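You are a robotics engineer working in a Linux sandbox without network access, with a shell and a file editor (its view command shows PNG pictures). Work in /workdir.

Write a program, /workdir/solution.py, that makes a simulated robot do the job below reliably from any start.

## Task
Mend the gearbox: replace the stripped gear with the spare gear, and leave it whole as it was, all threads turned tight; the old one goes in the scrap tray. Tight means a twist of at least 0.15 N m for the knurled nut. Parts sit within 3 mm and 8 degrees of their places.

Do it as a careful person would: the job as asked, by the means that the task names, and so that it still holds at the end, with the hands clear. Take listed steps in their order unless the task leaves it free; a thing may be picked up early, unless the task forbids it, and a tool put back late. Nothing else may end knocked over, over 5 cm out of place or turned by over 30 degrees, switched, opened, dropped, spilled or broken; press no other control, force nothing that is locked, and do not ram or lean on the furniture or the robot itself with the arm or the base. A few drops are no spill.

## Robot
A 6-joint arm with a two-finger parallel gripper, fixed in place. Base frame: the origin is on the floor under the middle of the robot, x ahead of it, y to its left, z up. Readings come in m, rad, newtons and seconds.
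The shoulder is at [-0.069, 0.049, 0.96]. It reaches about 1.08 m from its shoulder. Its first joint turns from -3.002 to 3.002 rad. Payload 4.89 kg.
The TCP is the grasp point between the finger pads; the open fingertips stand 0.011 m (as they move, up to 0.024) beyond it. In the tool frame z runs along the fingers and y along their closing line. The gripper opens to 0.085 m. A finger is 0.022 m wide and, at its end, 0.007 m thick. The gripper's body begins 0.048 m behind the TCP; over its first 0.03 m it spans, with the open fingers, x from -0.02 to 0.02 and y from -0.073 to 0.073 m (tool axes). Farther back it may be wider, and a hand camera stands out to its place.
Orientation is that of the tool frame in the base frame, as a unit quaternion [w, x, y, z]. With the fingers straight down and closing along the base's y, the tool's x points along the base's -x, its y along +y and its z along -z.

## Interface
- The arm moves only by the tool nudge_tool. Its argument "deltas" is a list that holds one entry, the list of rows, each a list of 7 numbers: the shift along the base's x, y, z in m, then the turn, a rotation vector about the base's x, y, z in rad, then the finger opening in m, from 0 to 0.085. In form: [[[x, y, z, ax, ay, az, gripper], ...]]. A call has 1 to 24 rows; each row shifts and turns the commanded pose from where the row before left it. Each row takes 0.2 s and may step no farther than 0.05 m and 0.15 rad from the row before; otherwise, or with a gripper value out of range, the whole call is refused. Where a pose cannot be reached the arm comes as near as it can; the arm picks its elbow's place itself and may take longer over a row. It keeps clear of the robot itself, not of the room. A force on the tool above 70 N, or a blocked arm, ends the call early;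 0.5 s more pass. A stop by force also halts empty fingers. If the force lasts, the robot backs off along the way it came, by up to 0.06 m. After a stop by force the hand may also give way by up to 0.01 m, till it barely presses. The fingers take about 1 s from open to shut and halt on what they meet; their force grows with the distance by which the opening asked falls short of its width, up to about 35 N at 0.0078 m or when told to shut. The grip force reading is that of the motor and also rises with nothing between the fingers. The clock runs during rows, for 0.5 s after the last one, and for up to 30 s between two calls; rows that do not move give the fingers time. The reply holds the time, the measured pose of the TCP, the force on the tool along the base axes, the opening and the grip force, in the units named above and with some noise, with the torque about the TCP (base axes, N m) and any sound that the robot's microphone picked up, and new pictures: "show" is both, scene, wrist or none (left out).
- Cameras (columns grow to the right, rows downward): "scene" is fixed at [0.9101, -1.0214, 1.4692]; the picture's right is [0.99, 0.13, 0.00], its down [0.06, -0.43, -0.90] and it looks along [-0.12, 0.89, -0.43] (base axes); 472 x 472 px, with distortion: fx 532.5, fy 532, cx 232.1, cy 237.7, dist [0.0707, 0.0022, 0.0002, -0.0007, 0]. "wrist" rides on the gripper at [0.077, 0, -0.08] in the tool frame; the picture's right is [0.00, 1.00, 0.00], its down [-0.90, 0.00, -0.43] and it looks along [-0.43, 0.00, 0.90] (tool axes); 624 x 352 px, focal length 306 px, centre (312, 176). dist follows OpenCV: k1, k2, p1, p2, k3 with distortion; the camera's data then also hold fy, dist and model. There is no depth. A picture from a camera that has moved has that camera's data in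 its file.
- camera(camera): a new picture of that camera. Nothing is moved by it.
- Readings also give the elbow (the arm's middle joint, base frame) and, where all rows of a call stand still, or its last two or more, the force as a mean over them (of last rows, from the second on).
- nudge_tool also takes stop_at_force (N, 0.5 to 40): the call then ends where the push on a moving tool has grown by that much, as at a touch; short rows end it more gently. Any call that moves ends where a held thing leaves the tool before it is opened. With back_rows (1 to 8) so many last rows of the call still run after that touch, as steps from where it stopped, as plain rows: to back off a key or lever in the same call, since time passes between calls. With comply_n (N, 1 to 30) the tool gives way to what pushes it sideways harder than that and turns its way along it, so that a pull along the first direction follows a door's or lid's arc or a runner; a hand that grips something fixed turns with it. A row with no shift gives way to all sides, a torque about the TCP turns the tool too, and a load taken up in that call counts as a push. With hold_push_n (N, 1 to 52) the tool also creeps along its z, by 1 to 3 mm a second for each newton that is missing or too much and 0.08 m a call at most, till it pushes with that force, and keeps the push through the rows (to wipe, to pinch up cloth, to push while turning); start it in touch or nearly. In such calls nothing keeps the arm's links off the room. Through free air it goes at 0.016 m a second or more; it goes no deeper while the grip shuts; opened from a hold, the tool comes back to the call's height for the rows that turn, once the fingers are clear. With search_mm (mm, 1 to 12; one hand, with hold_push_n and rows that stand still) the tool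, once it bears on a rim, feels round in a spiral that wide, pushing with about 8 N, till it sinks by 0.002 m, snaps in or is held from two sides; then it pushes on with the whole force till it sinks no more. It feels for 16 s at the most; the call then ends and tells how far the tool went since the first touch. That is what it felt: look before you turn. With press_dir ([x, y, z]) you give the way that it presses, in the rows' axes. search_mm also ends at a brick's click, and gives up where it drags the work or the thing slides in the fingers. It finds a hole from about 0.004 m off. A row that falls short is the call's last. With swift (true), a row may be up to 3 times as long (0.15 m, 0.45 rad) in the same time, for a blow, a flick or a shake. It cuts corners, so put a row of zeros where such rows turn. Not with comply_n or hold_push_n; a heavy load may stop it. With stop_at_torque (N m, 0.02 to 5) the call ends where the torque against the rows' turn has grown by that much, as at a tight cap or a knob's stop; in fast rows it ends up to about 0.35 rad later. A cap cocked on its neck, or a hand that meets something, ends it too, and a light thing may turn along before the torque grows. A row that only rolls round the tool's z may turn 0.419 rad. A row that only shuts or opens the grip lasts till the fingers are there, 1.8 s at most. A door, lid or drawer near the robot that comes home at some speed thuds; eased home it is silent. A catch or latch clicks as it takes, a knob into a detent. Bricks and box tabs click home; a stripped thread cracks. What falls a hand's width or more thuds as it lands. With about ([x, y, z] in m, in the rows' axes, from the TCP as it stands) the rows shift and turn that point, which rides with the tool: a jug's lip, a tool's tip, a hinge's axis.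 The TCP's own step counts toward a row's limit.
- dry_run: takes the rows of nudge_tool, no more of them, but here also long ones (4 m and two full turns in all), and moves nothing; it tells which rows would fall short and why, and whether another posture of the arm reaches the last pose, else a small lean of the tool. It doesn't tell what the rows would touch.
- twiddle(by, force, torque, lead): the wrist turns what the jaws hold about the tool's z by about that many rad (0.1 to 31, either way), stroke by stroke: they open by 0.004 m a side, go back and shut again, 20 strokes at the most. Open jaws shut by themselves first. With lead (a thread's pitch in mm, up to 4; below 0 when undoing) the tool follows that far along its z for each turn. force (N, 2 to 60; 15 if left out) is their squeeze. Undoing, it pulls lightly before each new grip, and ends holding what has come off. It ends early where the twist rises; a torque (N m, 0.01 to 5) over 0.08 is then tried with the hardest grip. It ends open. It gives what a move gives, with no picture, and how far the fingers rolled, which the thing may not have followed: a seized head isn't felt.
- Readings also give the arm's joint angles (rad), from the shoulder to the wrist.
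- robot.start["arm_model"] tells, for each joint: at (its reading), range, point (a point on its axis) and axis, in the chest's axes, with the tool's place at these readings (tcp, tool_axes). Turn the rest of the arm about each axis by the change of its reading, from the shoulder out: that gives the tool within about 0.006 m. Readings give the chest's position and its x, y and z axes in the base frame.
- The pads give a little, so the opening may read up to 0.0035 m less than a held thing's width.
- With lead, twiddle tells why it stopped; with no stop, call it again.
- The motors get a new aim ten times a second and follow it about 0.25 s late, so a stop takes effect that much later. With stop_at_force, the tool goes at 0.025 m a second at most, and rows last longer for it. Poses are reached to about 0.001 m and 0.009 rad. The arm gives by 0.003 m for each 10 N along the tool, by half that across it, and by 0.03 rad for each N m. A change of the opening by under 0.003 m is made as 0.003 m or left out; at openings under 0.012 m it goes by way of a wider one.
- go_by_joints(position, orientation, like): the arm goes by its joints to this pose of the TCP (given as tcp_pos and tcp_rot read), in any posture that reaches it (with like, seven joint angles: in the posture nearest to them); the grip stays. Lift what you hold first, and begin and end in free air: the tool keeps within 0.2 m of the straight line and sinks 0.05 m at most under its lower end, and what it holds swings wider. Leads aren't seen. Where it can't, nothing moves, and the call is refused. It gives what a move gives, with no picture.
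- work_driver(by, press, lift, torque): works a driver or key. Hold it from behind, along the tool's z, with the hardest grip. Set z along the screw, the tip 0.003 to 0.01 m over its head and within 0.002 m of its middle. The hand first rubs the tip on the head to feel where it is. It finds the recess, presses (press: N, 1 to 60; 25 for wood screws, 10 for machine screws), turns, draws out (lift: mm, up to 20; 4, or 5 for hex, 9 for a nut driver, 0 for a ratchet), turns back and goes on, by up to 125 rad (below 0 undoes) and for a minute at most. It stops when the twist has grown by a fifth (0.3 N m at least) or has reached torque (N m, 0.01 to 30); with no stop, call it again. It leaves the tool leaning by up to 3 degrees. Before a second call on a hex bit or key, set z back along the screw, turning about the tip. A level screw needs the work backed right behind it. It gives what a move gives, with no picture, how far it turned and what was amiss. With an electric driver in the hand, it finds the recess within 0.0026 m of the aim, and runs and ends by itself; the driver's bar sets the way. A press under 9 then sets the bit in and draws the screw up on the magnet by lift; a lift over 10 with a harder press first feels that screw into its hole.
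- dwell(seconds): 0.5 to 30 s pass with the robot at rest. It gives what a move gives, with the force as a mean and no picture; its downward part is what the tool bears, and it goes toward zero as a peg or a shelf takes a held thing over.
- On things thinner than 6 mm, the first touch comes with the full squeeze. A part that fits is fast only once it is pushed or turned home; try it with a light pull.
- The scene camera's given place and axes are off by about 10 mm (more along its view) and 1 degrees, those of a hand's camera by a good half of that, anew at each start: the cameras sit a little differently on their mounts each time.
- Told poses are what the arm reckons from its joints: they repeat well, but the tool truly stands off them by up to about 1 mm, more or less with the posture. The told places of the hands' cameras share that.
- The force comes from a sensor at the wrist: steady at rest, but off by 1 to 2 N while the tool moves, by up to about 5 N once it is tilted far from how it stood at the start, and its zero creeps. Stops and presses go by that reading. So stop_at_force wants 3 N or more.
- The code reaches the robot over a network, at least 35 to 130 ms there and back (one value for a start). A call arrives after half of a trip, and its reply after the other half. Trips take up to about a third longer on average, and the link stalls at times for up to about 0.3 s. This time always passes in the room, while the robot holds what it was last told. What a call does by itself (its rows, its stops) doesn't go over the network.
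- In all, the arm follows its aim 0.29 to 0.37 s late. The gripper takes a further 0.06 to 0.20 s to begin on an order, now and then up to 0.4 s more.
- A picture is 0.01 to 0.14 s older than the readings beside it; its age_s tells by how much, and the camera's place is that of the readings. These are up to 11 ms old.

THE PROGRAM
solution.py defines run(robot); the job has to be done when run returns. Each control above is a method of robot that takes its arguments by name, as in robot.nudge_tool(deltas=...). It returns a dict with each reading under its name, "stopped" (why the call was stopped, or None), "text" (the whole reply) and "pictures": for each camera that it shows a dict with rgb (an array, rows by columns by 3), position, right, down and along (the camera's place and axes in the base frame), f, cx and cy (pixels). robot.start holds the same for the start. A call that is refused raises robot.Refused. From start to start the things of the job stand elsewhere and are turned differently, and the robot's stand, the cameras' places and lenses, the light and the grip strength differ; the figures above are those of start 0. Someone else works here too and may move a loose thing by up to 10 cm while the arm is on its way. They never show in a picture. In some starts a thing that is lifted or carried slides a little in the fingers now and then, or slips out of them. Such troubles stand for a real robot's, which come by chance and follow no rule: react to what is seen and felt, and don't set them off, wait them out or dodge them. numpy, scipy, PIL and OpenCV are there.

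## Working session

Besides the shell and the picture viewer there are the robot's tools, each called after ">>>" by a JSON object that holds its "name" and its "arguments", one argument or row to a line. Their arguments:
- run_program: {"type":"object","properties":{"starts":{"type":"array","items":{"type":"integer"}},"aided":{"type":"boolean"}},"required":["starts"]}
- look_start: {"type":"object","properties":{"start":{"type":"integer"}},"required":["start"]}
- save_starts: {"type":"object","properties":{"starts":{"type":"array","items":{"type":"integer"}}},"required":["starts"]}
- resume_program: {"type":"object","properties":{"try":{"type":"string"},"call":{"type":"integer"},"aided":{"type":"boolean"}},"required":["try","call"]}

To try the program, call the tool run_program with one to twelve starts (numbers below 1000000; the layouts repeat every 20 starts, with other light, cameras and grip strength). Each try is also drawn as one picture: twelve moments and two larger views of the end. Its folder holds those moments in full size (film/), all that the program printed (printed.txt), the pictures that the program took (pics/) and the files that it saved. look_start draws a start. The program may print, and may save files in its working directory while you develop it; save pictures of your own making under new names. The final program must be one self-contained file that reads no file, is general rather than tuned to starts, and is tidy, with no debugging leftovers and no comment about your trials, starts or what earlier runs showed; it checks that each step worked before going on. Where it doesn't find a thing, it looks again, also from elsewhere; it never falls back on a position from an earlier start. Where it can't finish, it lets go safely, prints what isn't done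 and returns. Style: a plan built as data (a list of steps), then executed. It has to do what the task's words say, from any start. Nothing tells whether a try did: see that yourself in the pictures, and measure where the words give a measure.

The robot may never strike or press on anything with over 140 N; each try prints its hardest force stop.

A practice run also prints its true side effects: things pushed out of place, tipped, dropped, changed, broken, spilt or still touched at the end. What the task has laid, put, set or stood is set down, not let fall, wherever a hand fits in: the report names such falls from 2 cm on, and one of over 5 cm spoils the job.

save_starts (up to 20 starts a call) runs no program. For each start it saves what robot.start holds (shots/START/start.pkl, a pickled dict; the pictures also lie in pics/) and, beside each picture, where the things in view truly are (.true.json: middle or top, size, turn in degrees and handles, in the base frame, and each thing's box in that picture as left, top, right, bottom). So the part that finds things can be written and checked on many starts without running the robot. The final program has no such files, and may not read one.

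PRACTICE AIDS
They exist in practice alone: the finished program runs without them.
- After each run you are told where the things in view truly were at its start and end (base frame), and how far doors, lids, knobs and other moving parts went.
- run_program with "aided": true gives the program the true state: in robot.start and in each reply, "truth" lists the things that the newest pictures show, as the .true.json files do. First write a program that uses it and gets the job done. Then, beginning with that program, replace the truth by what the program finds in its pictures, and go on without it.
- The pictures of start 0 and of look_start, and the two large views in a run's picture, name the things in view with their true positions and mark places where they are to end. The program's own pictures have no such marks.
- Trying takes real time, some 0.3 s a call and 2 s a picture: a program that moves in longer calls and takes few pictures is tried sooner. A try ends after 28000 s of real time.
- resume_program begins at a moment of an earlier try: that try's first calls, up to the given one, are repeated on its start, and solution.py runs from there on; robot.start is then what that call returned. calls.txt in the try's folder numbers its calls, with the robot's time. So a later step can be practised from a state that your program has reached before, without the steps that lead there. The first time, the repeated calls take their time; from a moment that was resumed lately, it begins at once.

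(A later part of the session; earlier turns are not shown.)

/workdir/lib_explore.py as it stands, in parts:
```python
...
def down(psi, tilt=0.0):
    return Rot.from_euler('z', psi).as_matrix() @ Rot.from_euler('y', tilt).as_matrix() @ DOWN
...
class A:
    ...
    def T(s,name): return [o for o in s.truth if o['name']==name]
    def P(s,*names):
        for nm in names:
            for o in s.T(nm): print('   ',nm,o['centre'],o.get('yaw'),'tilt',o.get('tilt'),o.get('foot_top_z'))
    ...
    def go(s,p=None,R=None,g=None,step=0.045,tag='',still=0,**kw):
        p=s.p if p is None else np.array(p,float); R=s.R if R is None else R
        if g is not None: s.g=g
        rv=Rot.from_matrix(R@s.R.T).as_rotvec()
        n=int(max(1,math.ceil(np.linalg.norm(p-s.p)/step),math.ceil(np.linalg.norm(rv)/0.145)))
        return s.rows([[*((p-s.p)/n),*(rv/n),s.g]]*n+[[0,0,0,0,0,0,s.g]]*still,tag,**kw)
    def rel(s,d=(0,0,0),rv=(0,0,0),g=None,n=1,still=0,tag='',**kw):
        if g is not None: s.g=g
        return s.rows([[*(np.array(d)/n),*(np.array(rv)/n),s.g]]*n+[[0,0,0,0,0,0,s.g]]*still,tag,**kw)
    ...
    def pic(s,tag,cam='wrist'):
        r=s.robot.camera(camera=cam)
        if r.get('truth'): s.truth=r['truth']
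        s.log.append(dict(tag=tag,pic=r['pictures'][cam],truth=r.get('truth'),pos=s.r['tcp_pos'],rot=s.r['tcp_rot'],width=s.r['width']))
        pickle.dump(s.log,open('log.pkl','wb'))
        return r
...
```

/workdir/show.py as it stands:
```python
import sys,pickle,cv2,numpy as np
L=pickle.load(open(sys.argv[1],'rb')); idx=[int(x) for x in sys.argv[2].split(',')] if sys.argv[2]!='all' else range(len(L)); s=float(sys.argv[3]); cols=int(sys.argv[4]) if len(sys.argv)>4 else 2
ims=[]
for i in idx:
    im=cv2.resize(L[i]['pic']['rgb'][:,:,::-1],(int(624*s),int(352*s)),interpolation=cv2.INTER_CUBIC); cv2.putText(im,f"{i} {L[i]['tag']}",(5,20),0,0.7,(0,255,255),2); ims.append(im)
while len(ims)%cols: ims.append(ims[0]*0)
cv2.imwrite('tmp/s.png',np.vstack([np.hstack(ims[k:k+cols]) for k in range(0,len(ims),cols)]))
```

```bash
cd /workdir && cut -c1-180 runs/010_start0/printed.txt; tail -1 runs/010_start0/calls.txt
```

```text
 t=500.6 p=[0.7322, 0.441, 0.8583] e=[-0.0, 0.3, 0.3] er=[-1, -2, 1] q7=1.564 F=[-0.2, 0.6, -0.3] T=[-0.09, -0.05, 0.02] w=0.0157 gf=34.8
DOWN [ 0.0004 -0.0009] t=501.9 p=[0.7317, 0.4414, 0.8467] e=[-0.5, 0.7, 0.7] er=[2, -1, 1] q7=1.564 F=[-0.4, 2.3, 0.4] T=[0.05, 0.05, 0.03] w=0.0157 gf=34.9
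 t=503.2 p=[0.7318, 0.4414, 0.8466] e=[-0.4, 0.7, 0.6] er=[2, -1, 1] q7=1.564 F=[-0.64, 2.78, 0.14] T=[0.05, 0.02, 0.02] w=0.0157 gf=35.2
    spare gear [0.732, 0.441, 0.819] -56.0 tilt 0 [0.807, 0.83]
 t=504.4 p=[0.7322, 0.4408, 0.8624] e=[-0.0, 0.1, 0.4] er=[-1, -2, 1] q7=1.564 F=[-0.2, -0.1, -0.4] T=[0.01, -0.04, -0.01] w=0.0157 gf=35.0
 t=505.6 p=[0.7322, 0.4401, 0.858] e=[-0.4, 0.3, 0.0] er=[-3, -1, 1] q7=1.562 F=[-0.5, 0.3, -0.5] T=[-0.05, -0.07, 0.01] w=0.0157 gf=34.4
DOWN [ 0.0008 -0.0018] t=506.8 p=[0.7327, 0.4402, 0.8538] e=[0.1, 0.4, 7.8] er=[2, -1, 1] q7=1.562 F=[0.7, 0.3, 1.3] T=[-0.03, 0.06, 0.02] w=0.0157 gf=34.7 stopped in row 1: the fo
 t=508.1 p=[0.7327, 0.4402, 0.8538] e=[0.0, 0.0, 0.0] er=[-3, -1, 0] q7=1.562 F=[0.64, 0.31, 0.65] T=[-0.04, 0.06, 0.02] w=0.0157 gf=34.6
    spare gear [0.733, 0.44, 0.826] -56.0 tilt 1 [0.815, 0.837]
 t=509.2 p=[0.7325, 0.4403, 0.8621] e=[-0.1, 0.5, 0.1] er=[-1, -2, 1] q7=1.562 F=[-0.1, 0.0, -0.7] T=[-0.01, -0.02, 0.0] w=0.0157 gf=35.2
 t=510.3 p=[0.731, 0.4421, 0.8579] e=[-0.4, -0.4, -0.1] er=[-1, -2, 1] q7=1.566 F=[-0.4, 0.4, -0.2] T=[-0.07, -0.07, 0.02] w=0.0157 gf=34.4
DOWN [-0.0004  0.0009] t=511.6 p=[0.7316, 0.4418, 0.8465] e=[0.2, -0.7, 0.5] er=[-1, -2, 1] q7=1.566 F=[1.2, -0.5, 0.2] T=[-0.02, -0.06, 0.02] w=0.0157 gf=34.6
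 t=512.9 p=[0.7316, 0.4419, 0.8465] e=[0.2, -0.6, 0.5] er=[-1, -2, 1] q7=1.566 F=[1.23, -0.54, -0.14] T=[-0.03, -0.1, 0.03] w=0.0157 gf=34.8
    spare gear [0.732, 0.442, 0.819] -55.0 tilt 0 [0.808, 0.83]
 t=514.1 p=[0.7314, 0.4422, 0.862] e=[0.0, -0.3, 0.0] er=[2, -1, 1] q7=1.566 F=[-0.6, 0.5, -1.0] T=[-0.07, -0.09, -0.01] w=0.0157 gf=34.8
 t=515.3 p=[0.731, 0.4433, 0.8577] e=[0.0, -0.1, -0.3] er=[-3, -1, 1] q7=1.567 F=[-0.3, 0.1, 0.6] T=[-0.01, -0.06, 0.02] w=0.0157 gf=34.5
DOWN [-0.0008  0.0018] t=516.5 p=[0.7313, 0.4425, 0.8463] e=[0.3, -0.9, 0.3] er=[-5, -4, 1] q7=1.567 F=[2.3, -2.3, 1.0] T=[-0.03, -0.1, 0.02] w=0.0157 gf=34.8
 t=517.9 p=[0.7313, 0.4425, 0.8461] e=[0.3, -0.9, 0.1] er=[-3, -5, 1] q7=1.567 F=[2.26, -1.94, 0.71] T=[-0.08, -0.11, 0.02] w=0.0157 gf=34.4
    spare gear [0.732, 0.442, 0.818] -55.0 tilt 1 [0.807, 0.829]
 t=519.1 p=[0.7313, 0.4435, 0.8623] e=[0.3, 0.1, 0.3] er=[2, -1, 1] q7=1.567 F=[-0.1, 0.6, -0.8] T=[-0.09, -0.03, 0.0] w=0.0157 gf=34.7
 t=520.3 p=[0.7326, 0.4421, 0.8576] e=[-0.6, -0.1, -0.4] er=[-1, -2, 1] q7=1.564 F=[-0.6, 0.4, -0.5] T=[-0.07, -0.1, 0.02] w=0.0157 gf=34.4
DOWN [0.0014 0.0006] t=521.5 p=[0.7329, 0.4422, 0.8539] e=[-0.3, -0.0, 7.9] er=[2, -1, 1] q7=1.564 F=[0.2, 0.6, 1.4] T=[-0.05, -0.04, 0.03] w=0.0157 gf=35.0 stopped in row 1: the f
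 t=522.9 p=[0.7328, 0.4421, 0.8539] e=[-0.1, -0.1, 0.0] er=[-3, -1, 0] q7=1.564 F=[-0.21, 0.61, 0.71] T=[-0.07, -0.05, 0.03] w=0.0157 gf=34.5
    spare gear [0.733, 0.441, 0.826] -54.0 tilt 2 [0.814, 0.838]
 t=523.9 p=[0.733, 0.4419, 0.8621] e=[-0.2, -0.3, 0.1] er=[-1, -2, 1] q7=1.564 F=[-0.1, 0.5, -0.4] T=[-0.08, -0.03, 0.0] w=0.0157 gf=34.8
 t=525.1 p=[0.7311, 0.4408, 0.8579] e=[0.7, -0.2, -0.1] er=[-1, -2, 1] q7=1.564 F=[-1.0, 0.4, -0.4] T=[-0.06, -0.16, 0.02] w=0.0157 gf=35.2
DOWN [-0.0014 -0.0006] t=526.4 p=[0.7307, 0.4408, 0.8537] e=[0.3, -0.2, 7.7] er=[-1, -2, 1] q7=1.564 F=[0.1, 0.1, 0.5] T=[0.0, -0.02, 0.01] w=0.0157 gf=34.7 stopped in row 1: the f
 t=527.8 p=[0.7307, 0.4408, 0.8537] e=[0.0, 0.0, 0.0] er=[0, 0, 0] q7=1.564 F=[0.06, 0.36, 0.19] T=[-0.08, -0.02, 0.02] w=0.0157 gf=35.0
    spare gear [0.731, 0.44, 0.826] -54.0 tilt 2 [0.814, 0.838]
 t=528.8 p=[0.7308, 0.4408, 0.8621] e=[0.4, -0.2, 0.1] er=[-2, 8, -7] q7=1.573 F=[-0.7, 0.5, -0.8] T=[-0.08, -0.11, -0.01] w=0.0157 gf=34.8
 t=529.9 p=[0.7317, 0.4419, 0.8579] e=[-0.1, 0.3, -0.1] er=[-2, 8, -7] q7=1.573 F=[-0.7, 0.3, -0.6] T=[-0.05, -0.1, 0.03] w=0.0157 gf=34.9
DOWN t=531.7 p=[0.7319, 0.4418, 0.8408] e=[0.1, 0.2, 16.8] er=[0, 7, -7] q7=1.573 F=[-0.4, 0.4, -0.1] T=[-0.06, -0.06, 0.0] w=0.0157 gf=34.7 stopped in row 1: the force on the tool
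 t=533.0 p=[0.7319, 0.442, 0.841] e=[0.0, 0.2, 0.2] er=[-8, -2, 0] q7=1.574 F=[-0.22, 0.51, -0.06] T=[-0.04, -0.06, 0.0] w=0.0157 gf=35.0
    spare gear [0.732, 0.442, 0.813] -53.0 tilt 1 [0.802, 0.825]
    metal gear [0.743, 0.417, 0.798] -66.0 tilt 0 [0.788, 0.809]
    black gear [0.721, 0.466, 0.798] -66.0 tilt 0 [0.788, 0.809]
turn t=534.5 p=[0.7319, 0.4421, 0.8409] e=[0.0, 0.3, 0.1] er=[-8, -2, 3] q7=1.513 F=[0.08, 0.31, 0.08] T=[-0.12, 0.02, 0.01] w=0.0157 gf=35.1
DOWN t=536.1 p=[0.7319, 0.4419, 0.8268] e=[0.1, 0.3, 2.8] er=[-3, -1, 4] q7=1.511 F=[-0.7, 0.6, 0.5] T=[-0.03, -0.09, 0.01] w=0.0157 gf=34.5 stopped in row 1: the force on the tool
    spare gear [0.732, 0.441, 0.799] -50.0 tilt 1 [0.788, 0.81]
    metal gear [0.743, 0.417, 0.798] -66.0 tilt 0 [0.788, 0.809]
    black gear [0.721, 0.466, 0.798] -66.0 tilt 0 [0.788, 0.809]
 t=537.9 p=[0.7319, 0.4419, 0.8268] e=[0.0, 0.0, 0.0] er=[0, 0, 0] q7=1.511 F=[-0.6, 0.22, -0.2] T=[-0.03, -0.09, 0.02] w=0.0305 gf=0.0
 t=539.7 p=[0.732, 0.4413, 0.8698] e=[0.2, -0.3, -0.2] er=[-1, -2, 1] q7=1.564 F=[-0.6, -0.1, -0.7] T=[0.0, -0.11, 0.0] w=0.0305 gf=0.1
    spare gear [0.732, 0.441, 0.799] -50.0 tilt 0 [0.788, 0.81]
    metal gear [0.743, 0.417, 0.798] -66.0 tilt 0 [0.788, 0.809]
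    black gear [0.721, 0.466, 0.798] -66.0 tilt 0 [0.788, 0.809]
    gearbox [0.732, 0.442, 0.789] -66.0 tilt 0 [0.75, 0.828]
146 539.8 s camera
```

```bash
cd /workdir && cat lib_explore.py > solution.py; cat >> solution.py <<'EOF'
def run(robot):
    a=A(robot); a.g=0.03
    c=np.array([0.7319,0.4418]); yaw=math.radians(-66)
    R=down(yaw); a.R=R
    u=np.array([math.cos(yaw),math.sin(yaw)]); v=np.array([-u[1],u[0]])
    a.go([*c,0.8268],R,step=0.015,still=1); a.rel(g=0,still=2)
    res=[]
    for k in range(18):
        a.go([*c,0.844],step=0.01); a.go([*c,0.844],down(yaw-0.3+0.035*k))
        a.go([*c,0.824],stop_at_force=4); a.pic('in')
        res.append((a.r['tcp_pos'][2],a.T('spare gear')[0]['yaw'],[o['yaw'] for o in a.T('black gear')+a.T('metal gear')]))
    for r in res: print(r)
    for k in range(8):
        if a.r['tcp_pos'][2]<0.828: break
        a.rel(rv=(0,0,-0.06),still=2,tag='turn'); a.go([*c,0.824],stop_at_force=4,tag='DOWN')
    a.rel(rv=(0,0,-0.3),n=6,still=2,tag='SPIN'); a.pic('spin'); a.P('spare gear','metal gear','black gear','gearbox')
    a.rel(g=0.03,still=2); a.go([*c,0.87],step=0.01); a.pic('left'); a.P('spare gear','metal gear','black gear','gearbox')
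    b=np.array([0.79,0.5205])
    a.go([*b,0.87],R,g=0.04); a.go([*b,0.80],still=1); a.pic('bridge'); a.go([*b,0.7745],step=0.01,still=1); a.rel(g=0,still=2,tag='grip'); a.pic('grip')
    a.go([*b,0.86],step=0.02); a.go([*c,0.86],step=0.02); a.go([*c,0.856],still=2); a.pic('over'); a.P('gearbox bridge')
EOF
```

```text
(no output)
```

>>> {"name": "resume_program", "arguments": {
  "try": "runs/010_start0",
  "call": 146,
  "aided": true
}}

```text
start 0: the program ran to its end; ended at 633 s after 89 calls; force stops 0; side effects: gb cover is still touched; picture: runs/011_start0/film.png
truly, at the start (base frame, m): gearbox middle [0.732, 0.442, 0.789], turned -66.0 degrees; metal gear middle [0.743, 0.417, 0.798], turned -66.0 degrees; spare gear middle [0.918, 0.318, 0.771], turned -64.0 degrees; gearbox bridge middle [0.732, 0.442, 0.815], turned -66.0 degrees; knurled nut middle [0.705, 0.502, 0.826], turned -66.0 degrees; knurled nut middle [0.759, 0.382, 0.826], turned -66.0 degrees; stripped gear middle [0.732, 0.442, 0.799], turned -66.0 degrees; scrap top [0.642, 0.642, 0.754], turned -24.0 degrees
truly, at the end (base frame, m): gearbox middle [0.732, 0.442, 0.789], turned -66.0 degrees; black gear middle [0.721, 0.466, 0.798], turned -66.0 degrees; metal gear middle [0.743, 0.417, 0.798], turned -66.0 degrees; spare gear middle [0.732, 0.442, 0.799], turned -44.0 degrees; gearbox bridge middle [0.732, 0.441, 0.835], turned -66.0 degrees; knurled nut middle [0.638, 0.471, 0.757], turned -67.0 degrees; knurled nut middle [0.837, 0.418, 0.757], turned -66.0 degrees; stripped gear middle [0.642, 0.641, 0.765], turned -66.0 degrees; scrap top [0.642, 0.642, 0.754], turned -24.0 degrees; pin header offcut middle [0.804, 0.577, 0.751], turned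 -65.0 degrees; lamp circuit board middle [0.88, 0.569, 0.761], turned -54.0 degrees; solder reel middle [0.806, 0.629, 0.761], turned -45.0 degrees; scrap tray middle [0.642, 0.642, 0.762], turned -24.0 degrees; spares block middle [0.918, 0.318, 0.761], turned -64.0 degrees; pliers middle [0.984, 0.442, 0.758], turned -28.0 degrees; brass wool middle [0.933, 0.665, 0.772], slid to -0.0 (shut 0.0, open 0.012)
truly, parts that move: brass wool slides from 0 (shut) to 12 (open) mm: -0 at the start, -0 to -0 on the way, -0 at the end
(0.8263, -65.0, [-66.0, -66.0])
(0.8265, -62.0, [-66.0, -66.0])
(0.8264, -59.0, [-66.0, -66.0])
(0.8262, -56.0, [-66.0, -66.0])
(0.826, -54.0, [-66.0, -66.0])
(0.8261, -52.0, [-66.0, -66.0])
(0.826, -50.0, [-66.0, -66.0])
(0.8259, -47.0, [-66.0, -66.0])
(0.826, -46.0, [-66.0, -66.0])
(0.8258, -44.0, [-66.0, -66.0])
(0.8261, -41.0, [-66.0, -66.0])
(0.826, -39.0, [-66.0, -66.0])
(0.8259, -37.0, [-66.0, -66.0])
(0.8259, -35.0, [-66.0, -66.0])
(0.826, -33.0, [-66.0, -66.0])
(0.8242, -29.0, [-66.0, -66.0])
(0.8239, -27.0, [-66.0, -66.0])
SPIN t=617.6 p=[0.7322, 0.4418, 0.8239] e=[0.3, 0.0, -0.1] er=[1, 2, 2] q7=1.569 F=[-0.42, 0.45, 0.29] T=[-0.11, -0.08, 0.02] w=0.0149 gf=34.6
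    spare gear [0.732, 0.442, 0.799] -44.0 tilt 0 [0.788, 0.81]
    metal gear [0.743, 0.417, 0.798] -66.0 tilt 0 [0.788, 0.809]
    black gear [0.721, 0.466, 0.798] -66.0 tilt 0 [0.788, 0.809]
    gearbox [0.732, 0.442, 0.789] -66.0 tilt 0 [0.75, 0.828]
 t=619.5 p=[0.7322, 0.4418, 0.8239] e=[0.3, 0.0, -0.1] er=[1, 2, 2] q7=1.569 F=[-0.48, 0.6, 0.3] T=[-0.08, -0.1, 0.02] w=0.03 gf=0.1
 t=621.2 p=[0.7318, 0.4417, 0.8701] e=[-0.1, -0.1, 0.1] er=[1, 2, 2] q7=1.569 F=[-0.1, 0.7, 0.2] T=[-0.09, -0.01, -0.01] w=0.03 gf=0.0
    spare gear [0.732, 0.442, 0.799] -44.0 tilt 0 [0.788, 0.81]
    metal gear [0.743, 0.417, 0.798] -66.0 tilt 0 [0.788, 0.809]
    black gear [0.721, 0.466, 0.798] -66.0 tilt 0 [0.788, 0.809]
    gearbox [0.732, 0.442, 0.789] -66.0 tilt 0 [0.75, 0.828]
 t=622.8 p=[0.7897, 0.5206, 0.8693] e=[-0.3, 0.1, -0.7] er=[-1, 3, -3] q7=1.625 F=[-0.8, 0.6, -0.2] T=[-0.08, -0.13, 0.01] w=0.04 gf=0.0
 t=624.1 p=[0.7898, 0.5206, 0.8002] e=[-0.2, 0.1, 0.2] er=[1, 2, -3] q7=1.625 F=[-0.4, 1.0, 0.1] T=[-0.14, -0.06, 0.02] w=0.04 gf=0.0
 t=625.8 p=[0.7899, 0.5206, 0.7747] e=[-0.1, 0.1, 0.2] er=[1, 2, -3] q7=1.625 F=[-0.4, 0.2, 0.0] T=[-0.03, -0.05, 0.03] w=0.04 gf=0.0
grip t=627.5 p=[0.7899, 0.5206, 0.7748] e=[-0.1, 0.1, 0.3] er=[1, 2, -3] q7=1.625 F=[-0.64, 0.05, -0.01] T=[-0.09, -0.12, 0.05] w=0.0259 gf=34.9
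 t=629.4 p=[0.7899, 0.5208, 0.8593] e=[-0.1, 0.3, -0.7] er=[1, 2, -3] q7=1.625 F=[-0.8, 0.5, -1.4] T=[-0.07, -0.13, -0.01] w=0.0259 gf=34.9
 t=631.1 p=[0.7315, 0.4418, 0.8599] e=[-0.4, -0.0, -0.1] er=[1, 2, -3] q7=1.569 F=[-0.5, 1.4, -0.8] T=[-0.2, -0.05, 0.02] w=0.0259 gf=34.6
 t=632.5 p=[0.7317, 0.4418, 0.8555] e=[-0.2, 0.0, -0.5] er=[1, 2, -3] q7=1.569 F=[-0.54, 1.33, -0.66] T=[-0.18, -0.08, 0.02] w=0.0259 gf=35.2
    gearbox bridge [0.732, 0.441, 0.835] -66.0 tilt 0 [0.831, 0.839]
```

```bash
cd /workdir && cut -c1-180 runs/011_start0/printed.txt | tail -45; tail -1 runs/011_start0/calls.txt
```

```text
 t=605.7 p=[0.7319, 0.4419, 0.8435] e=[0.0, 0.1, -0.5] er=[1, 2, 2] q7=1.339 F=[-0.9, 0.6, -0.7] T=[-0.09, -0.13, -0.01] w=0.0149 gf=35.1
 t=607.5 p=[0.732, 0.4415, 0.826] e=[0.1, -0.3, 2.0] er=[1, 2, 2] q7=1.339 F=[-0.1, 0.6, 0.6] T=[-0.05, -0.04, 0.01] w=0.0149 gf=34.9 stopped in row 1: the force on the tool change
 t=608.8 p=[0.732, 0.4415, 0.8439] e=[0.1, -0.3, -0.1] er=[0, 0, 0] q7=1.339 F=[-0.6, 0.2, 0.2] T=[-0.04, -0.08, -0.01] w=0.0149 gf=34.7
 t=609.7 p=[0.732, 0.4415, 0.844] e=[0.1, -0.3, 0.0] er=[-1, 3, 0] q7=1.306 F=[-0.5, 0.6, 0.0] T=[-0.08, -0.09, 0.0] w=0.0149 gf=34.7
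 t=611.3 p=[0.7322, 0.4417, 0.8242] e=[0.3, -0.1, 0.2] er=[-1, 3, 0] q7=1.306 F=[-0.3, 0.4, -0.4] T=[-0.06, -0.07, 0.01] w=0.0149 gf=34.7
 t=612.7 p=[0.7319, 0.4417, 0.8437] e=[0.0, -0.1, -0.3] er=[-1, 3, 0] q7=1.306 F=[0.0, 0.5, -0.6] T=[-0.08, 0.0, 0.0] w=0.0149 gf=34.3
 t=613.7 p=[0.7319, 0.4417, 0.8438] e=[0.0, -0.1, -0.2] er=[1, 2, 1] q7=1.269 F=[-0.4, 0.5, -0.8] T=[-0.06, -0.05, 0.0] w=0.0149 gf=34.8
 t=615.2 p=[0.7322, 0.4418, 0.8239] e=[0.3, 0.0, -0.1] er=[1, 2, 1] q7=1.269 F=[-0.4, 0.4, 0.0] T=[-0.06, -0.07, 0.02] w=0.0149 gf=35.0
(0.8265, -67.0, [-66.0, -66.0])
(0.8263, -65.0, [-66.0, -66.0])
(0.8265, -62.0, [-66.0, -66.0])
(0.8264, -59.0, [-66.0, -66.0])
(0.8262, -56.0, [-66.0, -66.0])
(0.826, -54.0, [-66.0, -66.0])
(0.8261, -52.0, [-66.0, -66.0])
(0.826, -50.0, [-66.0, -66.0])
(0.8259, -47.0, [-66.0, -66.0])
(0.826, -46.0, [-66.0, -66.0])
(0.8258, -44.0, [-66.0, -66.0])
(0.8261, -41.0, [-66.0, -66.0])
(0.826, -39.0, [-66.0, -66.0])
(0.8259, -37.0, [-66.0, -66.0])
(0.8259, -35.0, [-66.0, -66.0])
(0.826, -33.0, [-66.0, -66.0])
(0.8242, -29.0, [-66.0, -66.0])
(0.8239, -27.0, [-66.0, -66.0])
SPIN t=617.6 p=[0.7322, 0.4418, 0.8239] e=[0.3, 0.0, -0.1] er=[1, 2, 2] q7=1.569 F=[-0.42, 0.45, 0.29] T=[-0.11, -0.08, 0.02] w=0.0149 gf=34.6
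    spare gear [0.732, 0.442, 0.799] -44.0 tilt 0 [0.788, 0.81]
    metal gear [0.743, 0.417, 0.798] -66.0 tilt 0 [0.788, 0.809]
    black gear [0.721, 0.466, 0.798] -66.0 tilt 0 [0.788, 0.809]
    gearbox [0.732, 0.442, 0.789] -66.0 tilt 0 [0.75, 0.828]
 t=619.5 p=[0.7322, 0.4418, 0.8239] e=[0.3, 0.0, -0.1] er=[1, 2, 2] q7=1.569 F=[-0.48, 0.6, 0.3] T=[-0.08, -0.1, 0.02] w=0.03 gf=0.1
 t=621.2 p=[0.7318, 0.4417, 0.8701] e=[-0.1, -0.1, 0.1] er=[1, 2, 2] q7=1.569 F=[-0.1, 0.7, 0.2] T=[-0.09, -0.01, -0.01] w=0.03 gf=0.0
    spare gear [0.732, 0.442, 0.799] -44.0 tilt 0 [0.788, 0.81]
    metal gear [0.743, 0.417, 0.798] -66.0 tilt 0 [0.788, 0.809]
    black gear [0.721, 0.466, 0.798] -66.0 tilt 0 [0.788, 0.809]
    gearbox [0.732, 0.442, 0.789] -66.0 tilt 0 [0.75, 0.828]
 t=622.8 p=[0.7897, 0.5206, 0.8693] e=[-0.3, 0.1, -0.7] er=[-1, 3, -3] q7=1.625 F=[-0.8, 0.6, -0.2] T=[-0.08, -0.13, 0.01] w=0.04 gf=0.0
 t=624.1 p=[0.7898, 0.5206, 0.8002] e=[-0.2, 0.1, 0.2] er=[1, 2, -3] q7=1.625 F=[-0.4, 1.0, 0.1] T=[-0.14, -0.06, 0.02] w=0.04 gf=0.0
 t=625.8 p=[0.7899, 0.5206, 0.7747] e=[-0.1, 0.1, 0.2] er=[1, 2, -3] q7=1.625 F=[-0.4, 0.2, 0.0] T=[-0.03, -0.05, 0.03] w=0.04 gf=0.0
grip t=627.5 p=[0.7899, 0.5206, 0.7748] e=[-0.1, 0.1, 0.3] er=[1, 2, -3] q7=1.625 F=[-0.64, 0.05, -0.01] T=[-0.09, -0.12, 0.05] w=0.0259 gf=34.9
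 t=629.4 p=[0.7899, 0.5208, 0.8593] e=[-0.1, 0.3, -0.7] er=[1, 2, -3] q7=1.625 F=[-0.8, 0.5, -1.4] T=[-0.07, -0.13, -0.01] w=0.0259 gf=34.9
 t=631.1 p=[0.7315, 0.4418, 0.8599] e=[-0.4, -0.0, -0.1] er=[1, 2, -3] q7=1.569 F=[-0.5, 1.4, -0.8] T=[-0.2, -0.05, 0.02] w=0.0259 gf=34.6
 t=632.5 p=[0.7317, 0.4418, 0.8555] e=[-0.2, 0.0, -0.5] er=[1, 2, -3] q7=1.569 F=[-0.54, 1.33, -0.66] T=[-0.18, -0.08, 0.02] w=0.0259 gf=35.2
    gearbox bridge [0.732, 0.441, 0.835] -66.0 tilt 0 [0.831, 0.839]
235 632.6 s camera
```

```bash
cd /workdir && cat lib_explore.py > solution.py; cat >> solution.py <<'EOF'
def run(robot):
    a=A(robot); a.g=0.0
    c=np.array([0.7319,0.4418]); yaw=math.radians(-66)
    R=down(yaw); a.R=R
    u=np.array([math.cos(yaw),math.sin(yaw)]); v=np.array([-u[1],u[0]])
    for off,dy in ((0.0012*u,0),(-0.0012*u,0),(0.002*u,0),(0.0012*v,0),(-0.0012*v,0),(-0.002*v,0),(0*u,0.02),(0*u,-0.02)):
        a.go([*(c+off),0.856],down(yaw+dy),still=1)
        a.go([*(c+off),0.833],stop_at_force=4,step=0.0015,tag=f'DOWN {off.round(4)} {dy}')
        a.pic('o'); a.P('gearbox bridge')
        a.go([*(c+off),0.858],down(yaw+dy),step=0.01)
    a.go([*c,0.856],R,still=1)
    a.go([*c,0.833],stop_at_force=4,step=0.0015,tag='DOWN'); a.pic('in'); a.P('gearbox bridge')
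    a.rel(g=0.04,still=2); a.go([*c,0.87],R,step=0.02); a.pic('left'); a.P('gearbox bridge','gearbox')
    n=np.array([0.6378,0.4712])
    R=down(yaw+math.pi/2)
    a.go([*n,0.87],R); a.go([*n,0.80],still=1); a.pic('nut'); a.go([*n,0.776],step=0.01,still=1); a.rel(g=0,still=2,tag='grip'); a.pic('grip'); a.P('knurled nut')
    s=c-0.066*u
    a.go([*n,0.865],step=0.02); a.go([*s,0.865],step=0.02); a.go([*s,0.857],still=2); a.pic('over'); a.P('knurled nut')
    for off in (0.001*u,-0.001*u,0.001*v,-0.001*v,0.002*u,-0.002*v):
        a.go([*(s+off),0.857],R,still=1)
        a.go([*(s+off),0.845],stop_at_force=4,step=0.001,tag=f'DOWN {off.round(4)}')
        a.pic('o'); a.P('knurled nut')
        a.go([*(s+off),0.858],R,step=0.01)
    a.go([*s,0.857],R,still=1); a.pic('over')
EOF
```

```text
(no output)
```

>>> {"name": "resume_program", "arguments": {
  "try": "runs/011_start0",
  "call": 235,
  "aided": true
}}

```text
start 0: the program ran to its end; ended at 721 s after 74 calls; force stops 0; side effects: gb nut0 is still touched; picture: runs/012_start0/film.png
truly, at the start (base frame, m): gearbox middle [0.732, 0.442, 0.789], turned -66.0 degrees; metal gear middle [0.743, 0.417, 0.798], turned -66.0 degrees; spare gear middle [0.918, 0.318, 0.771], turned -64.0 degrees; gearbox bridge middle [0.732, 0.442, 0.815], turned -66.0 degrees; knurled nut middle [0.705, 0.502, 0.826], turned -66.0 degrees; knurled nut middle [0.759, 0.382, 0.826], turned -66.0 degrees; stripped gear middle [0.732, 0.442, 0.799], turned -66.0 degrees; scrap top [0.642, 0.642, 0.754], turned -24.0 degrees
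truly, at the end (base frame, m): gearbox middle [0.731, 0.444, 0.789], turned -66.0 degrees; black gear middle [0.721, 0.469, 0.798], turned -66.0 degrees; metal gear middle [0.742, 0.42, 0.798], turned -66.0 degrees; spare gear middle [0.732, 0.444, 0.799], turned -46.0 degrees; gearbox bridge middle [0.732, 0.444, 0.815], turned -66.0 degrees; knurled nut middle [0.706, 0.503, 0.839], turned -66.0 degrees; knurled nut middle [0.837, 0.418, 0.757], turned -66.0 degrees; stripped gear middle [0.642, 0.641, 0.765], turned -66.0 degrees; scrap top [0.642, 0.642, 0.754], turned -24.0 degrees; scrap tray middle [0.642, 0.642, 0.762], turned -24.0 degrees; solder reel middle [0.806, 0.629, 0.761], turned -45.0 degrees; lamp circuit board middle [0.88, 0.569, 0.761], turned -54.0 degrees; yellow wire offcut middle [0.724, 0.707, 0.751]; red wire offcut middle [0.696, 0.727, 0.751]; pliers middle [0.984, 0.442, 0.758], turned -28.0 degrees; brass wool middle [0.933, 0.665, 0.772], slid to -0.0 (shut 0.0, open 0.012)
truly, parts that move: brass wool slides from 0 (shut) to 12 (open) mm: -0 at the start, -0 to -0 on the way, -0 at the end
8, 0.843]
    knurled nut [0.837, 0.418, 0.757] -66.0 tilt 0 [0.75, 0.765]
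 t=706.4 p=[0.7055, 0.503, 0.8574] e=[-0.5, 0.5, -0.6] er=[-3, 3, 2] q7=0.077 F=[0.1, 0.4, -0.9] T=[-0.05, 0.02, 0.01] w=0.0235 gf=34.8
 t=707.6 p=[0.704, 0.5017, 0.8567] e=[-0.1, 0.0, -0.3] er=[-3, 3, 2] q7=0.075 F=[-0.3, -0.3, -1.0] T=[0.06, -0.05, 0.01] w=0.0235 gf=34.7
DOWN [-0.0009 -0.0004] t=709.7 p=[0.704, 0.5015, 0.8532] e=[-0.1, -0.2, 8.2] er=[-3, 3, 2] q7=0.075 F=[0.3, 1.2, 0.6] T=[-0.13, 0.01, 0.01] w=0.0235 gf=35.0 stopped in row 8: the force on the tool changed by as much as was asked; the commanded pose now lies on the row's line, as far along as the tool got
    knurled nut [0.705, 0.502, 0.835] -66.0 tilt 0 [0.828, 0.843]
    knurled nut [0.837, 0.418, 0.757] -66.0 tilt 0 [0.75, 0.765]
 t=710.8 p=[0.7039, 0.5015, 0.8583] e=[-0.2, -0.2, 0.3] er=[-1, -4, -8] q7=0.086 F=[-0.6, 0.6, -0.7] T=[-0.07, -0.08, -0.01] w=0.0235 gf=34.7
 t=711.9 p=[0.7052, 0.5007, 0.8572] e=[-0.7, 0.4, 0.2] er=[-1, -4, -8] q7=0.084 F=[-0.8, 0.7, -0.5] T=[-0.09, -0.12, 0.01] w=0.0235 gf=34.9
DOWN [ 0.0008 -0.0018] t=714.1 p=[0.7057, 0.5008, 0.8534] e=[-0.2, 0.5, 8.4] er=[-1, -4, -8] q7=0.084 F=[0.0, 0.8, 0.9] T=[-0.07, -0.03, 0.01] w=0.0235 gf=34.5 stopped in row 8: the force on the tool changed by as much as was asked; the commanded pose now lies on the row's line, as far along as the tool got
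    knurled nut [0.707, 0.501, 0.835] -67.0 tilt 0 [0.828, 0.843]
    knurled nut [0.837, 0.418, 0.757] -66.0 tilt 0 [0.75, 0.765]
 t=715.3 p=[0.7057, 0.4996, 0.8576] e=[-0.2, -0.7, -0.4] er=[7, -5, 2] q7=0.072 F=[0.1, 0.7, -0.3] T=[-0.08, 0.01, -0.01] w=0.0235 gf=35.0
 t=716.5 p=[0.7028, 0.5012, 0.8569] e=[-0.4, -0.1, -0.1] er=[7, -5, 2] q7=0.075 F=[-0.4, 0.0, -0.4] T=[0.02, -0.07, -0.01] w=0.0235 gf=34.3
DOWN [-0.0018 -0.0008] t=718.6 p=[0.7031, 0.5007, 0.8532] e=[-0.1, -0.6, 8.2] er=[7, -5, 2] q7=0.073 F=[-0.8, 0.4, 0.3] T=[-0.03, -0.14, 0.02] w=0.0235 gf=35.0 stopped in row 8: the force on the tool changed by as much as was asked; the commanded pose now lies on the row's line, as far along as the tool got
    knurled nut [0.704, 0.501, 0.835] -66.0 tilt 1 [0.828, 0.843]
    knurled nut [0.837, 0.418, 0.757] -66.0 tilt 0 [0.75, 0.765]
 t=719.8 p=[0.7032, 0.5019, 0.8583] e=[-0.0, 0.6, 0.3] er=[-3, 3, 2] q7=0.077 F=[-0.3, 0.7, 0.0] T=[-0.08, -0.06, 0.0] w=0.0235 gf=34.4
 t=720.9 p=[0.705, 0.5021, 0.8571] e=[-0.1, 0.0, 0.1] er=[-1, 4, 2] q7=0.075 F=[-0.1, 1.0, -0.9] T=[-0.14, -0.03, 0.01] w=0.0235 gf=34.7
```

```bash
cd /workdir && cut -c1-165 runs/012_start0/printed.txt | grep -v '^ t=' ; tail -1 runs/012_start0/calls.txt
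```

```text
DOWN [ 0.0005 -0.0011] 0 t=635.6 p=[0.7327, 0.4414, 0.8538] e=[0.3, 0.7, 20.8] er=[1, 2, 0] q7=1.564 F=[-0.8, 0.9, -0.2] T=[-0.04, -0.04, 0.06] w=0.0259 gf=34.9 stop
    gearbox bridge [0.733, 0.441, 0.831] -66.0 tilt 0 [0.827, 0.835]
DOWN [-0.0005  0.0011] 0 t=641.7 p=[0.7315, 0.4424, 0.8373] e=[0.1, -0.5, 4.3] er=[1, 2, -1] q7=1.567 F=[-0.9, 0.7, 0.1] T=[-0.06, -0.12, 0.0] w=0.0259 gf=34.4 stopp
    gearbox bridge [0.732, 0.442, 0.815] -66.0 tilt 0 [0.811, 0.819]
DOWN [ 0.0008 -0.0018] 0 t=645.8 p=[0.7328, 0.4404, 0.8545] e=[0.1, 0.4, 21.5] er=[-2, -6, 0] q7=1.566 F=[0.1, 1.2, 0.1] T=[-0.11, 0.0, 0.02] w=0.0259 gf=35.1 stoppe
    gearbox bridge [0.733, 0.44, 0.832] -66.0 tilt 0 [0.828, 0.836]
DOWN [0.0011 0.0005] 0 t=651.8 p=[0.7324, 0.4417, 0.8377] e=[-0.6, -0.6, 4.7] er=[-3, 2, 0] q7=1.566 F=[-0.2, 0.3, 0.4] T=[-0.03, -0.03, 0.03] w=0.0259 gf=34.5 stopp
    gearbox bridge [0.732, 0.442, 0.815] -66.0 tilt 0 [0.811, 0.819]
DOWN [-0.0011 -0.0005] 0 t=658.4 p=[0.7316, 0.4422, 0.8374] e=[0.8, 0.9, 4.4] er=[-3, 2, 0] q7=1.567 F=[0.0, 0.5, 0.2] T=[-0.14, -0.06, 0.02] w=0.0259 gf=34.7 stoppe
    gearbox bridge [0.732, 0.442, 0.815] -66.0 tilt 0 [0.811, 0.819]
DOWN [-0.0018 -0.0008] 0 t=662.6 p=[0.7297, 0.4403, 0.8544] e=[-0.4, -0.7, 21.4] er=[-3, -1, 4] q7=1.562 F=[0.2, 0.7, 0.1] T=[-0.02, 0.02, 0.0] w=0.0259 gf=34.8 stop
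    gearbox bridge [0.73, 0.44, 0.832] -66.0 tilt 0 [0.828, 0.836]
DOWN [ 0. -0.] 0.02 t=666.3 p=[0.732, 0.4418, 0.8535] e=[0.1, 0.0, 20.5] er=[2, -1, -2] q7=1.548 F=[0.3, 0.6, -0.7] T=[-0.05, -0.05, -0.02] w=0.0259 gf=34.7 stopped 
    gearbox bridge [0.732, 0.442, 0.831] -65.0 tilt 1 [0.826, 0.836]
DOWN [ 0. -0.] -0.02 t=670.1 p=[0.7323, 0.4419, 0.854] e=[0.4, 0.1, 21.0] er=[10, 1, 4] q7=1.578 F=[0.2, 0.7, 0.1] T=[-0.04, -0.12, 0.06] w=0.0259 gf=34.8 stopped in
    gearbox bridge [0.732, 0.442, 0.832] -67.0 tilt 0 [0.827, 0.836]
DOWN t=676.2 p=[0.7317, 0.4424, 0.8375] e=[-0.2, 0.6, 4.5] er=[-2, 1, -1] q7=1.569 F=[-0.4, 0.3, 0.4] T=[-0.18, -0.1, 0.01] w=0.0259 gf=34.5 stopped in row 16: the f
    gearbox bridge [0.732, 0.442, 0.815] -66.0 tilt 0 [0.811, 0.819]
    gearbox bridge [0.732, 0.442, 0.815] -66.0 tilt 0 [0.811, 0.819]
    gearbox [0.732, 0.442, 0.789] -66.0 tilt 0 [0.75, 0.828]
grip t=686.8 p=[0.6363, 0.4713, 0.7755] e=[-1.5, 0.1, -0.5] er=[3, -3, -6] q7=0.089 F=[-0.54, 0.82, 0.18] T=[-0.1, -0.05, 0.01] w=0.0235 gf=34.5
    knurled nut [0.637, 0.472, 0.758] -67.0 tilt 0 [0.75, 0.765]
    knurled nut [0.837, 0.418, 0.757] -66.0 tilt 0 [0.75, 0.765]
    knurled nut [0.705, 0.502, 0.839] -67.0 tilt 0 [0.831, 0.846]
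    knurled nut [0.837, 0.418, 0.757] -66.0 tilt 0 [0.75, 0.765]
DOWN [ 0.0004 -0.0009] t=695.4 p=[0.704, 0.5014, 0.8492] e=[-1.5, 0.2, 4.2] er=[3, -3, -6] q7=0.082 F=[-0.2, 1.5, -2.5] T=[-0.1, -0.03, -0.01] w=0.0235 gf=34.7 stopp
    knurled nut [0.705, 0.502, 0.831] -67.0 tilt 0 [0.824, 0.839]
    knurled nut [0.837, 0.418, 0.757] -66.0 tilt 0 [0.75, 0.765]
DOWN [-0.0004  0.0009] t=700.9 p=[0.7047, 0.502, 0.8492] e=[0.1, -1.0, 4.2] er=[3, -3, 4] q7=0.075 F=[-0.4, 1.0, 0.3] T=[-0.12, -0.08, 0.01] w=0.0235 gf=35.3 stopped
    knurled nut [0.706, 0.502, 0.831] -66.0 tilt 0 [0.824, 0.839]
    knurled nut [0.837, 0.418, 0.757] -66.0 tilt 0 [0.75, 0.765]
DOWN [0.0009 0.0004] t=705.4 p=[0.7066, 0.503, 0.8534] e=[0.6, 0.5, 8.4] er=[-3, 3, 2] q7=0.075 F=[0.2, 0.6, 0.4] T=[-0.05, -0.01, 0.02] w=0.0235 gf=34.7 stopped in 
    knurled nut [0.707, 0.503, 0.835] -66.0 tilt 0 [0.828, 0.843]
    knurled nut [0.837, 0.418, 0.757] -66.0 tilt 0 [0.75, 0.765]
DOWN [-0.0009 -0.0004] t=709.7 p=[0.704, 0.5015, 0.8532] e=[-0.1, -0.2, 8.2] er=[-3, 3, 2] q7=0.075 F=[0.3, 1.2, 0.6] T=[-0.13, 0.01, 0.01] w=0.0235 gf=35.0 stopped 
    knurled nut [0.705, 0.502, 0.835] -66.0 tilt 0 [0.828, 0.843]
    knurled nut [0.837, 0.418, 0.757] -66.0 tilt 0 [0.75, 0.765]
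DOWN [ 0.0008 -0.0018] t=714.1 p=[0.7057, 0.5008, 0.8534] e=[-0.2, 0.5, 8.4] er=[-1, -4, -8] q7=0.084 F=[0.0, 0.8, 0.9] T=[-0.07, -0.03, 0.01] w=0.0235 gf=34.5 stopp
    knurled nut [0.707, 0.501, 0.835] -67.0 tilt 0 [0.828, 0.843]
    knurled nut [0.837, 0.418, 0.757] -66.0 tilt 0 [0.75, 0.765]
DOWN [-0.0018 -0.0008] t=718.6 p=[0.7031, 0.5007, 0.8532] e=[-0.1, -0.6, 8.2] er=[7, -5, 2] q7=0.073 F=[-0.8, 0.4, 0.3] T=[-0.03, -0.14, 0.02] w=0.0235 gf=35.0 stopp
    knurled nut [0.704, 0.501, 0.835] -66.0 tilt 1 [0.828, 0.843]
    knurled nut [0.837, 0.418, 0.757] -66.0 tilt 0 [0.75, 0.765]
309 721.0 s camera
```

```bash
cd /workdir && python -c "
import pickle
L=pickle.load(open('runs/012_start0/log.pkl','rb'))
for l in L: print(l['tag'],[(o['centre'],o['yaw'],o['tilt']) for o in l['truth'] if o['name']=='gearbox'])
"; cut -c1-165 runs/012_start0/printed.txt | sed -n 48,72p; grep -n "" runs/012_start0/calls.txt | sed -n 268,290p; python show.py runs/012_start0/log.pkl 0,1,9,10,11,12,13,14,15 0.9 3
```

```text
o [([0.732, 0.442, 0.789], -66.0, 0)]
o [([0.732, 0.442, 0.789], -66.0, 0)]
o [([0.732, 0.442, 0.789], -66.0, 0)]
o [([0.732, 0.442, 0.789], -66.0, 0)]
o [([0.732, 0.442, 0.789], -66.0, 0)]
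o [([0.732, 0.442, 0.789], -66.0, 0)]
o [([0.732, 0.442, 0.789], -66.0, 0)]
o [([0.732, 0.442, 0.789], -66.0, 0)]
in [([0.732, 0.442, 0.789], -66.0, 0)]
left [([0.732, 0.442, 0.789], -66.0, 0)]
nut [([0.732, 0.442, 0.789], -66.0, 0)]
grip [([0.732, 0.442, 0.789], -66.0, 0)]
over [([0.732, 0.442, 0.789], -66.0, 0)]
o [([0.732, 0.442, 0.789], -66.0, 0)]
o [([0.732, 0.442, 0.789], -66.0, 0)]
o [([0.731, 0.444, 0.789], -66.0, 0)]
o [([0.731, 0.444, 0.789], -66.0, 0)]
o [([0.731, 0.444, 0.789], -66.0, 0)]
o [([0.731, 0.444, 0.789], -66.0, 0)]
over [([0.731, 0.444, 0.789], -66.0, 0)]
 t=691.5 p=[0.7037, 0.5015, 0.8567] e=[-1.4, -0.6, -0.3] er=[3, -3, -6] q7=0.082 F=[-0.21, 0.94, -0.11] T=[-0.15, -0.05, 0.02] w=0.0235 gf=34.2
    knurled nut [0.705, 0.502, 0.839] -67.0 tilt 0 [0.831, 0.846]
    knurled nut [0.837, 0.418, 0.757] -66.0 tilt 0 [0.75, 0.765]
 t=692.8 p=[0.7045, 0.5008, 0.8565] e=[-1.0, -0.4, -0.5] er=[3, -3, -6] q7=0.08 F=[-0.4, 1.1, -0.1] T=[-0.15, -0.05, 0.02] w=0.0235 gf=34.8
DOWN [ 0.0004 -0.0009] t=695.4 p=[0.704, 0.5014, 0.8492] e=[-1.5, 0.2, 4.2] er=[3, -3, -6] q7=0.082 F=[-0.2, 1.5, -2.5] T=[-0.1, -0.03, -0.01] w=0.0235 gf=34.7 stopp
    knurled nut [0.705, 0.502, 0.831] -67.0 tilt 0 [0.824, 0.839]
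    knurled nut [0.837, 0.418, 0.757] -66.0 tilt 0 [0.75, 0.765]
 t=696.4 p=[0.7061, 0.5007, 0.8582] e=[0.6, -0.5, 0.2] er=[3, -3, 4] q7=0.072 F=[-0.2, -0.1, -0.9] T=[0.04, -0.04, 0.02] w=0.0235 gf=35.1
 t=697.6 p=[0.7051, 0.5022, 0.8573] e=[0.5, -0.8, 0.3] er=[3, -3, 4] q7=0.073 F=[0.5, 0.2, -0.1] T=[-0.01, 0.05, 0.01] w=0.0235 gf=35.2
DOWN [-0.0004  0.0009] t=700.9 p=[0.7047, 0.502, 0.8492] e=[0.1, -1.0, 4.2] er=[3, -3, 4] q7=0.075 F=[-0.4, 1.0, 0.3] T=[-0.12, -0.08, 0.01] w=0.0235 gf=35.3 stopped
    knurled nut [0.706, 0.502, 0.831] -66.0 tilt 0 [0.824, 0.839]
    knurled nut [0.837, 0.418, 0.757] -66.0 tilt 0 [0.75, 0.765]
 t=701.9 p=[0.705, 0.5031, 0.8583] e=[0.4, 0.1, 0.3] er=[1, 4, 4] q7=0.075 F=[-0.2, 0.1, -0.6] T=[-0.01, -0.05, 0.02] w=0.0235 gf=35.2
 t=703.1 p=[0.7065, 0.5029, 0.8569] e=[0.5, 0.4, -0.1] er=[-3, 3, 2] q7=0.075 F=[-0.2, 1.2, 0.2] T=[-0.16, -0.04, 0.01] w=0.0235 gf=35.0
DOWN [0.0009 0.0004] t=705.4 p=[0.7066, 0.503, 0.8534] e=[0.6, 0.5, 8.4] er=[-3, 3, 2] q7=0.075 F=[0.2, 0.6, 0.4] T=[-0.05, -0.01, 0.02] w=0.0235 gf=34.7 stopped in 
    knurled nut [0.707, 0.503, 0.835] -66.0 tilt 0 [0.828, 0.843]
    knurled nut [0.837, 0.418, 0.757] -66.0 tilt 0 [0.75, 0.765]
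 t=706.4 p=[0.7055, 0.503, 0.8574] e=[-0.5, 0.5, -0.6] er=[-3, 3, 2] q7=0.077 F=[0.1, 0.4, -0.9] T=[-0.05, 0.02, 0.01] w=0.0235 gf=34.8
 t=707.6 p=[0.704, 0.5017, 0.8567] e=[-0.1, 0.0, -0.3] er=[-3, 3, 2] q7=0.075 F=[-0.3, -0.3, -1.0] T=[0.06, -0.05, 0.01] w=0.0235 gf=34.7
DOWN [-0.0009 -0.0004] t=709.7 p=[0.704, 0.5015, 0.8532] e=[-0.1, -0.2, 8.2] er=[-3, 3, 2] q7=0.075 F=[0.3, 1.2, 0.6] T=[-0.13, 0.01, 0.01] w=0.0235 gf=35.0 stopped 
    knurled nut [0.705, 0.502, 0.835] -66.0 tilt 0 [0.828, 0.843]
    knurled nut [0.837, 0.418, 0.757] -66.0 tilt 0 [0.75, 0.765]
 t=710.8 p=[0.7039, 0.5015, 0.8583] e=[-0.2, -0.2, 0.3] er=[-1, -4, -8] q7=0.086 F=[-0.6, 0.6, -0.7] T=[-0.07, -0.08, -0.01] w=0.0235 gf=34.7
 t=711.9 p=[0.7052, 0.5007, 0.8572] e=[-0.7, 0.4, 0.2] er=[-1, -4, -8] q7=0.084 F=[-0.8, 0.7, -0.5] T=[-0.09, -0.12, 0.01] w=0.0235 gf=34.9
DOWN [ 0.0008 -0.0018] t=714.1 p=[0.7057, 0.5008, 0.8534] e=[-0.2, 0.5, 8.4] er=[-1, -4, -8] q7=0.084 F=[0.0, 0.8, 0.9] T=[-0.07, -0.03, 0.01] w=0.0235 gf=34.5 stopp
268:268 672.3 s nudge_tool
269:269 676.2 s nudge_tool
270:270 676.3 s camera
271:271 677.9 s nudge_tool
272:272 679.0 s nudge_tool
273:273 679.1 s camera
274:274 682.1 s nudge_tool
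275:275 683.4 s nudge_tool
276:276 683.5 s camera
277:277 685.0 s nudge_tool
278:278 686.8 s nudge_tool
279:279 686.9 s camera
280:280 688.6 s nudge_tool
281:281 690.2 s nudge_tool
282:282 691.5 s nudge_tool
283:283 691.6 s camera
284:284 692.8 s nudge_tool
285:285 695.4 s nudge_tool
286:286 695.5 s camera
287:287 696.4 s nudge_tool
288:288 697.6 s nudge_tool
289:289 700.9 s nudge_tool
290:290 701.0 s camera
```

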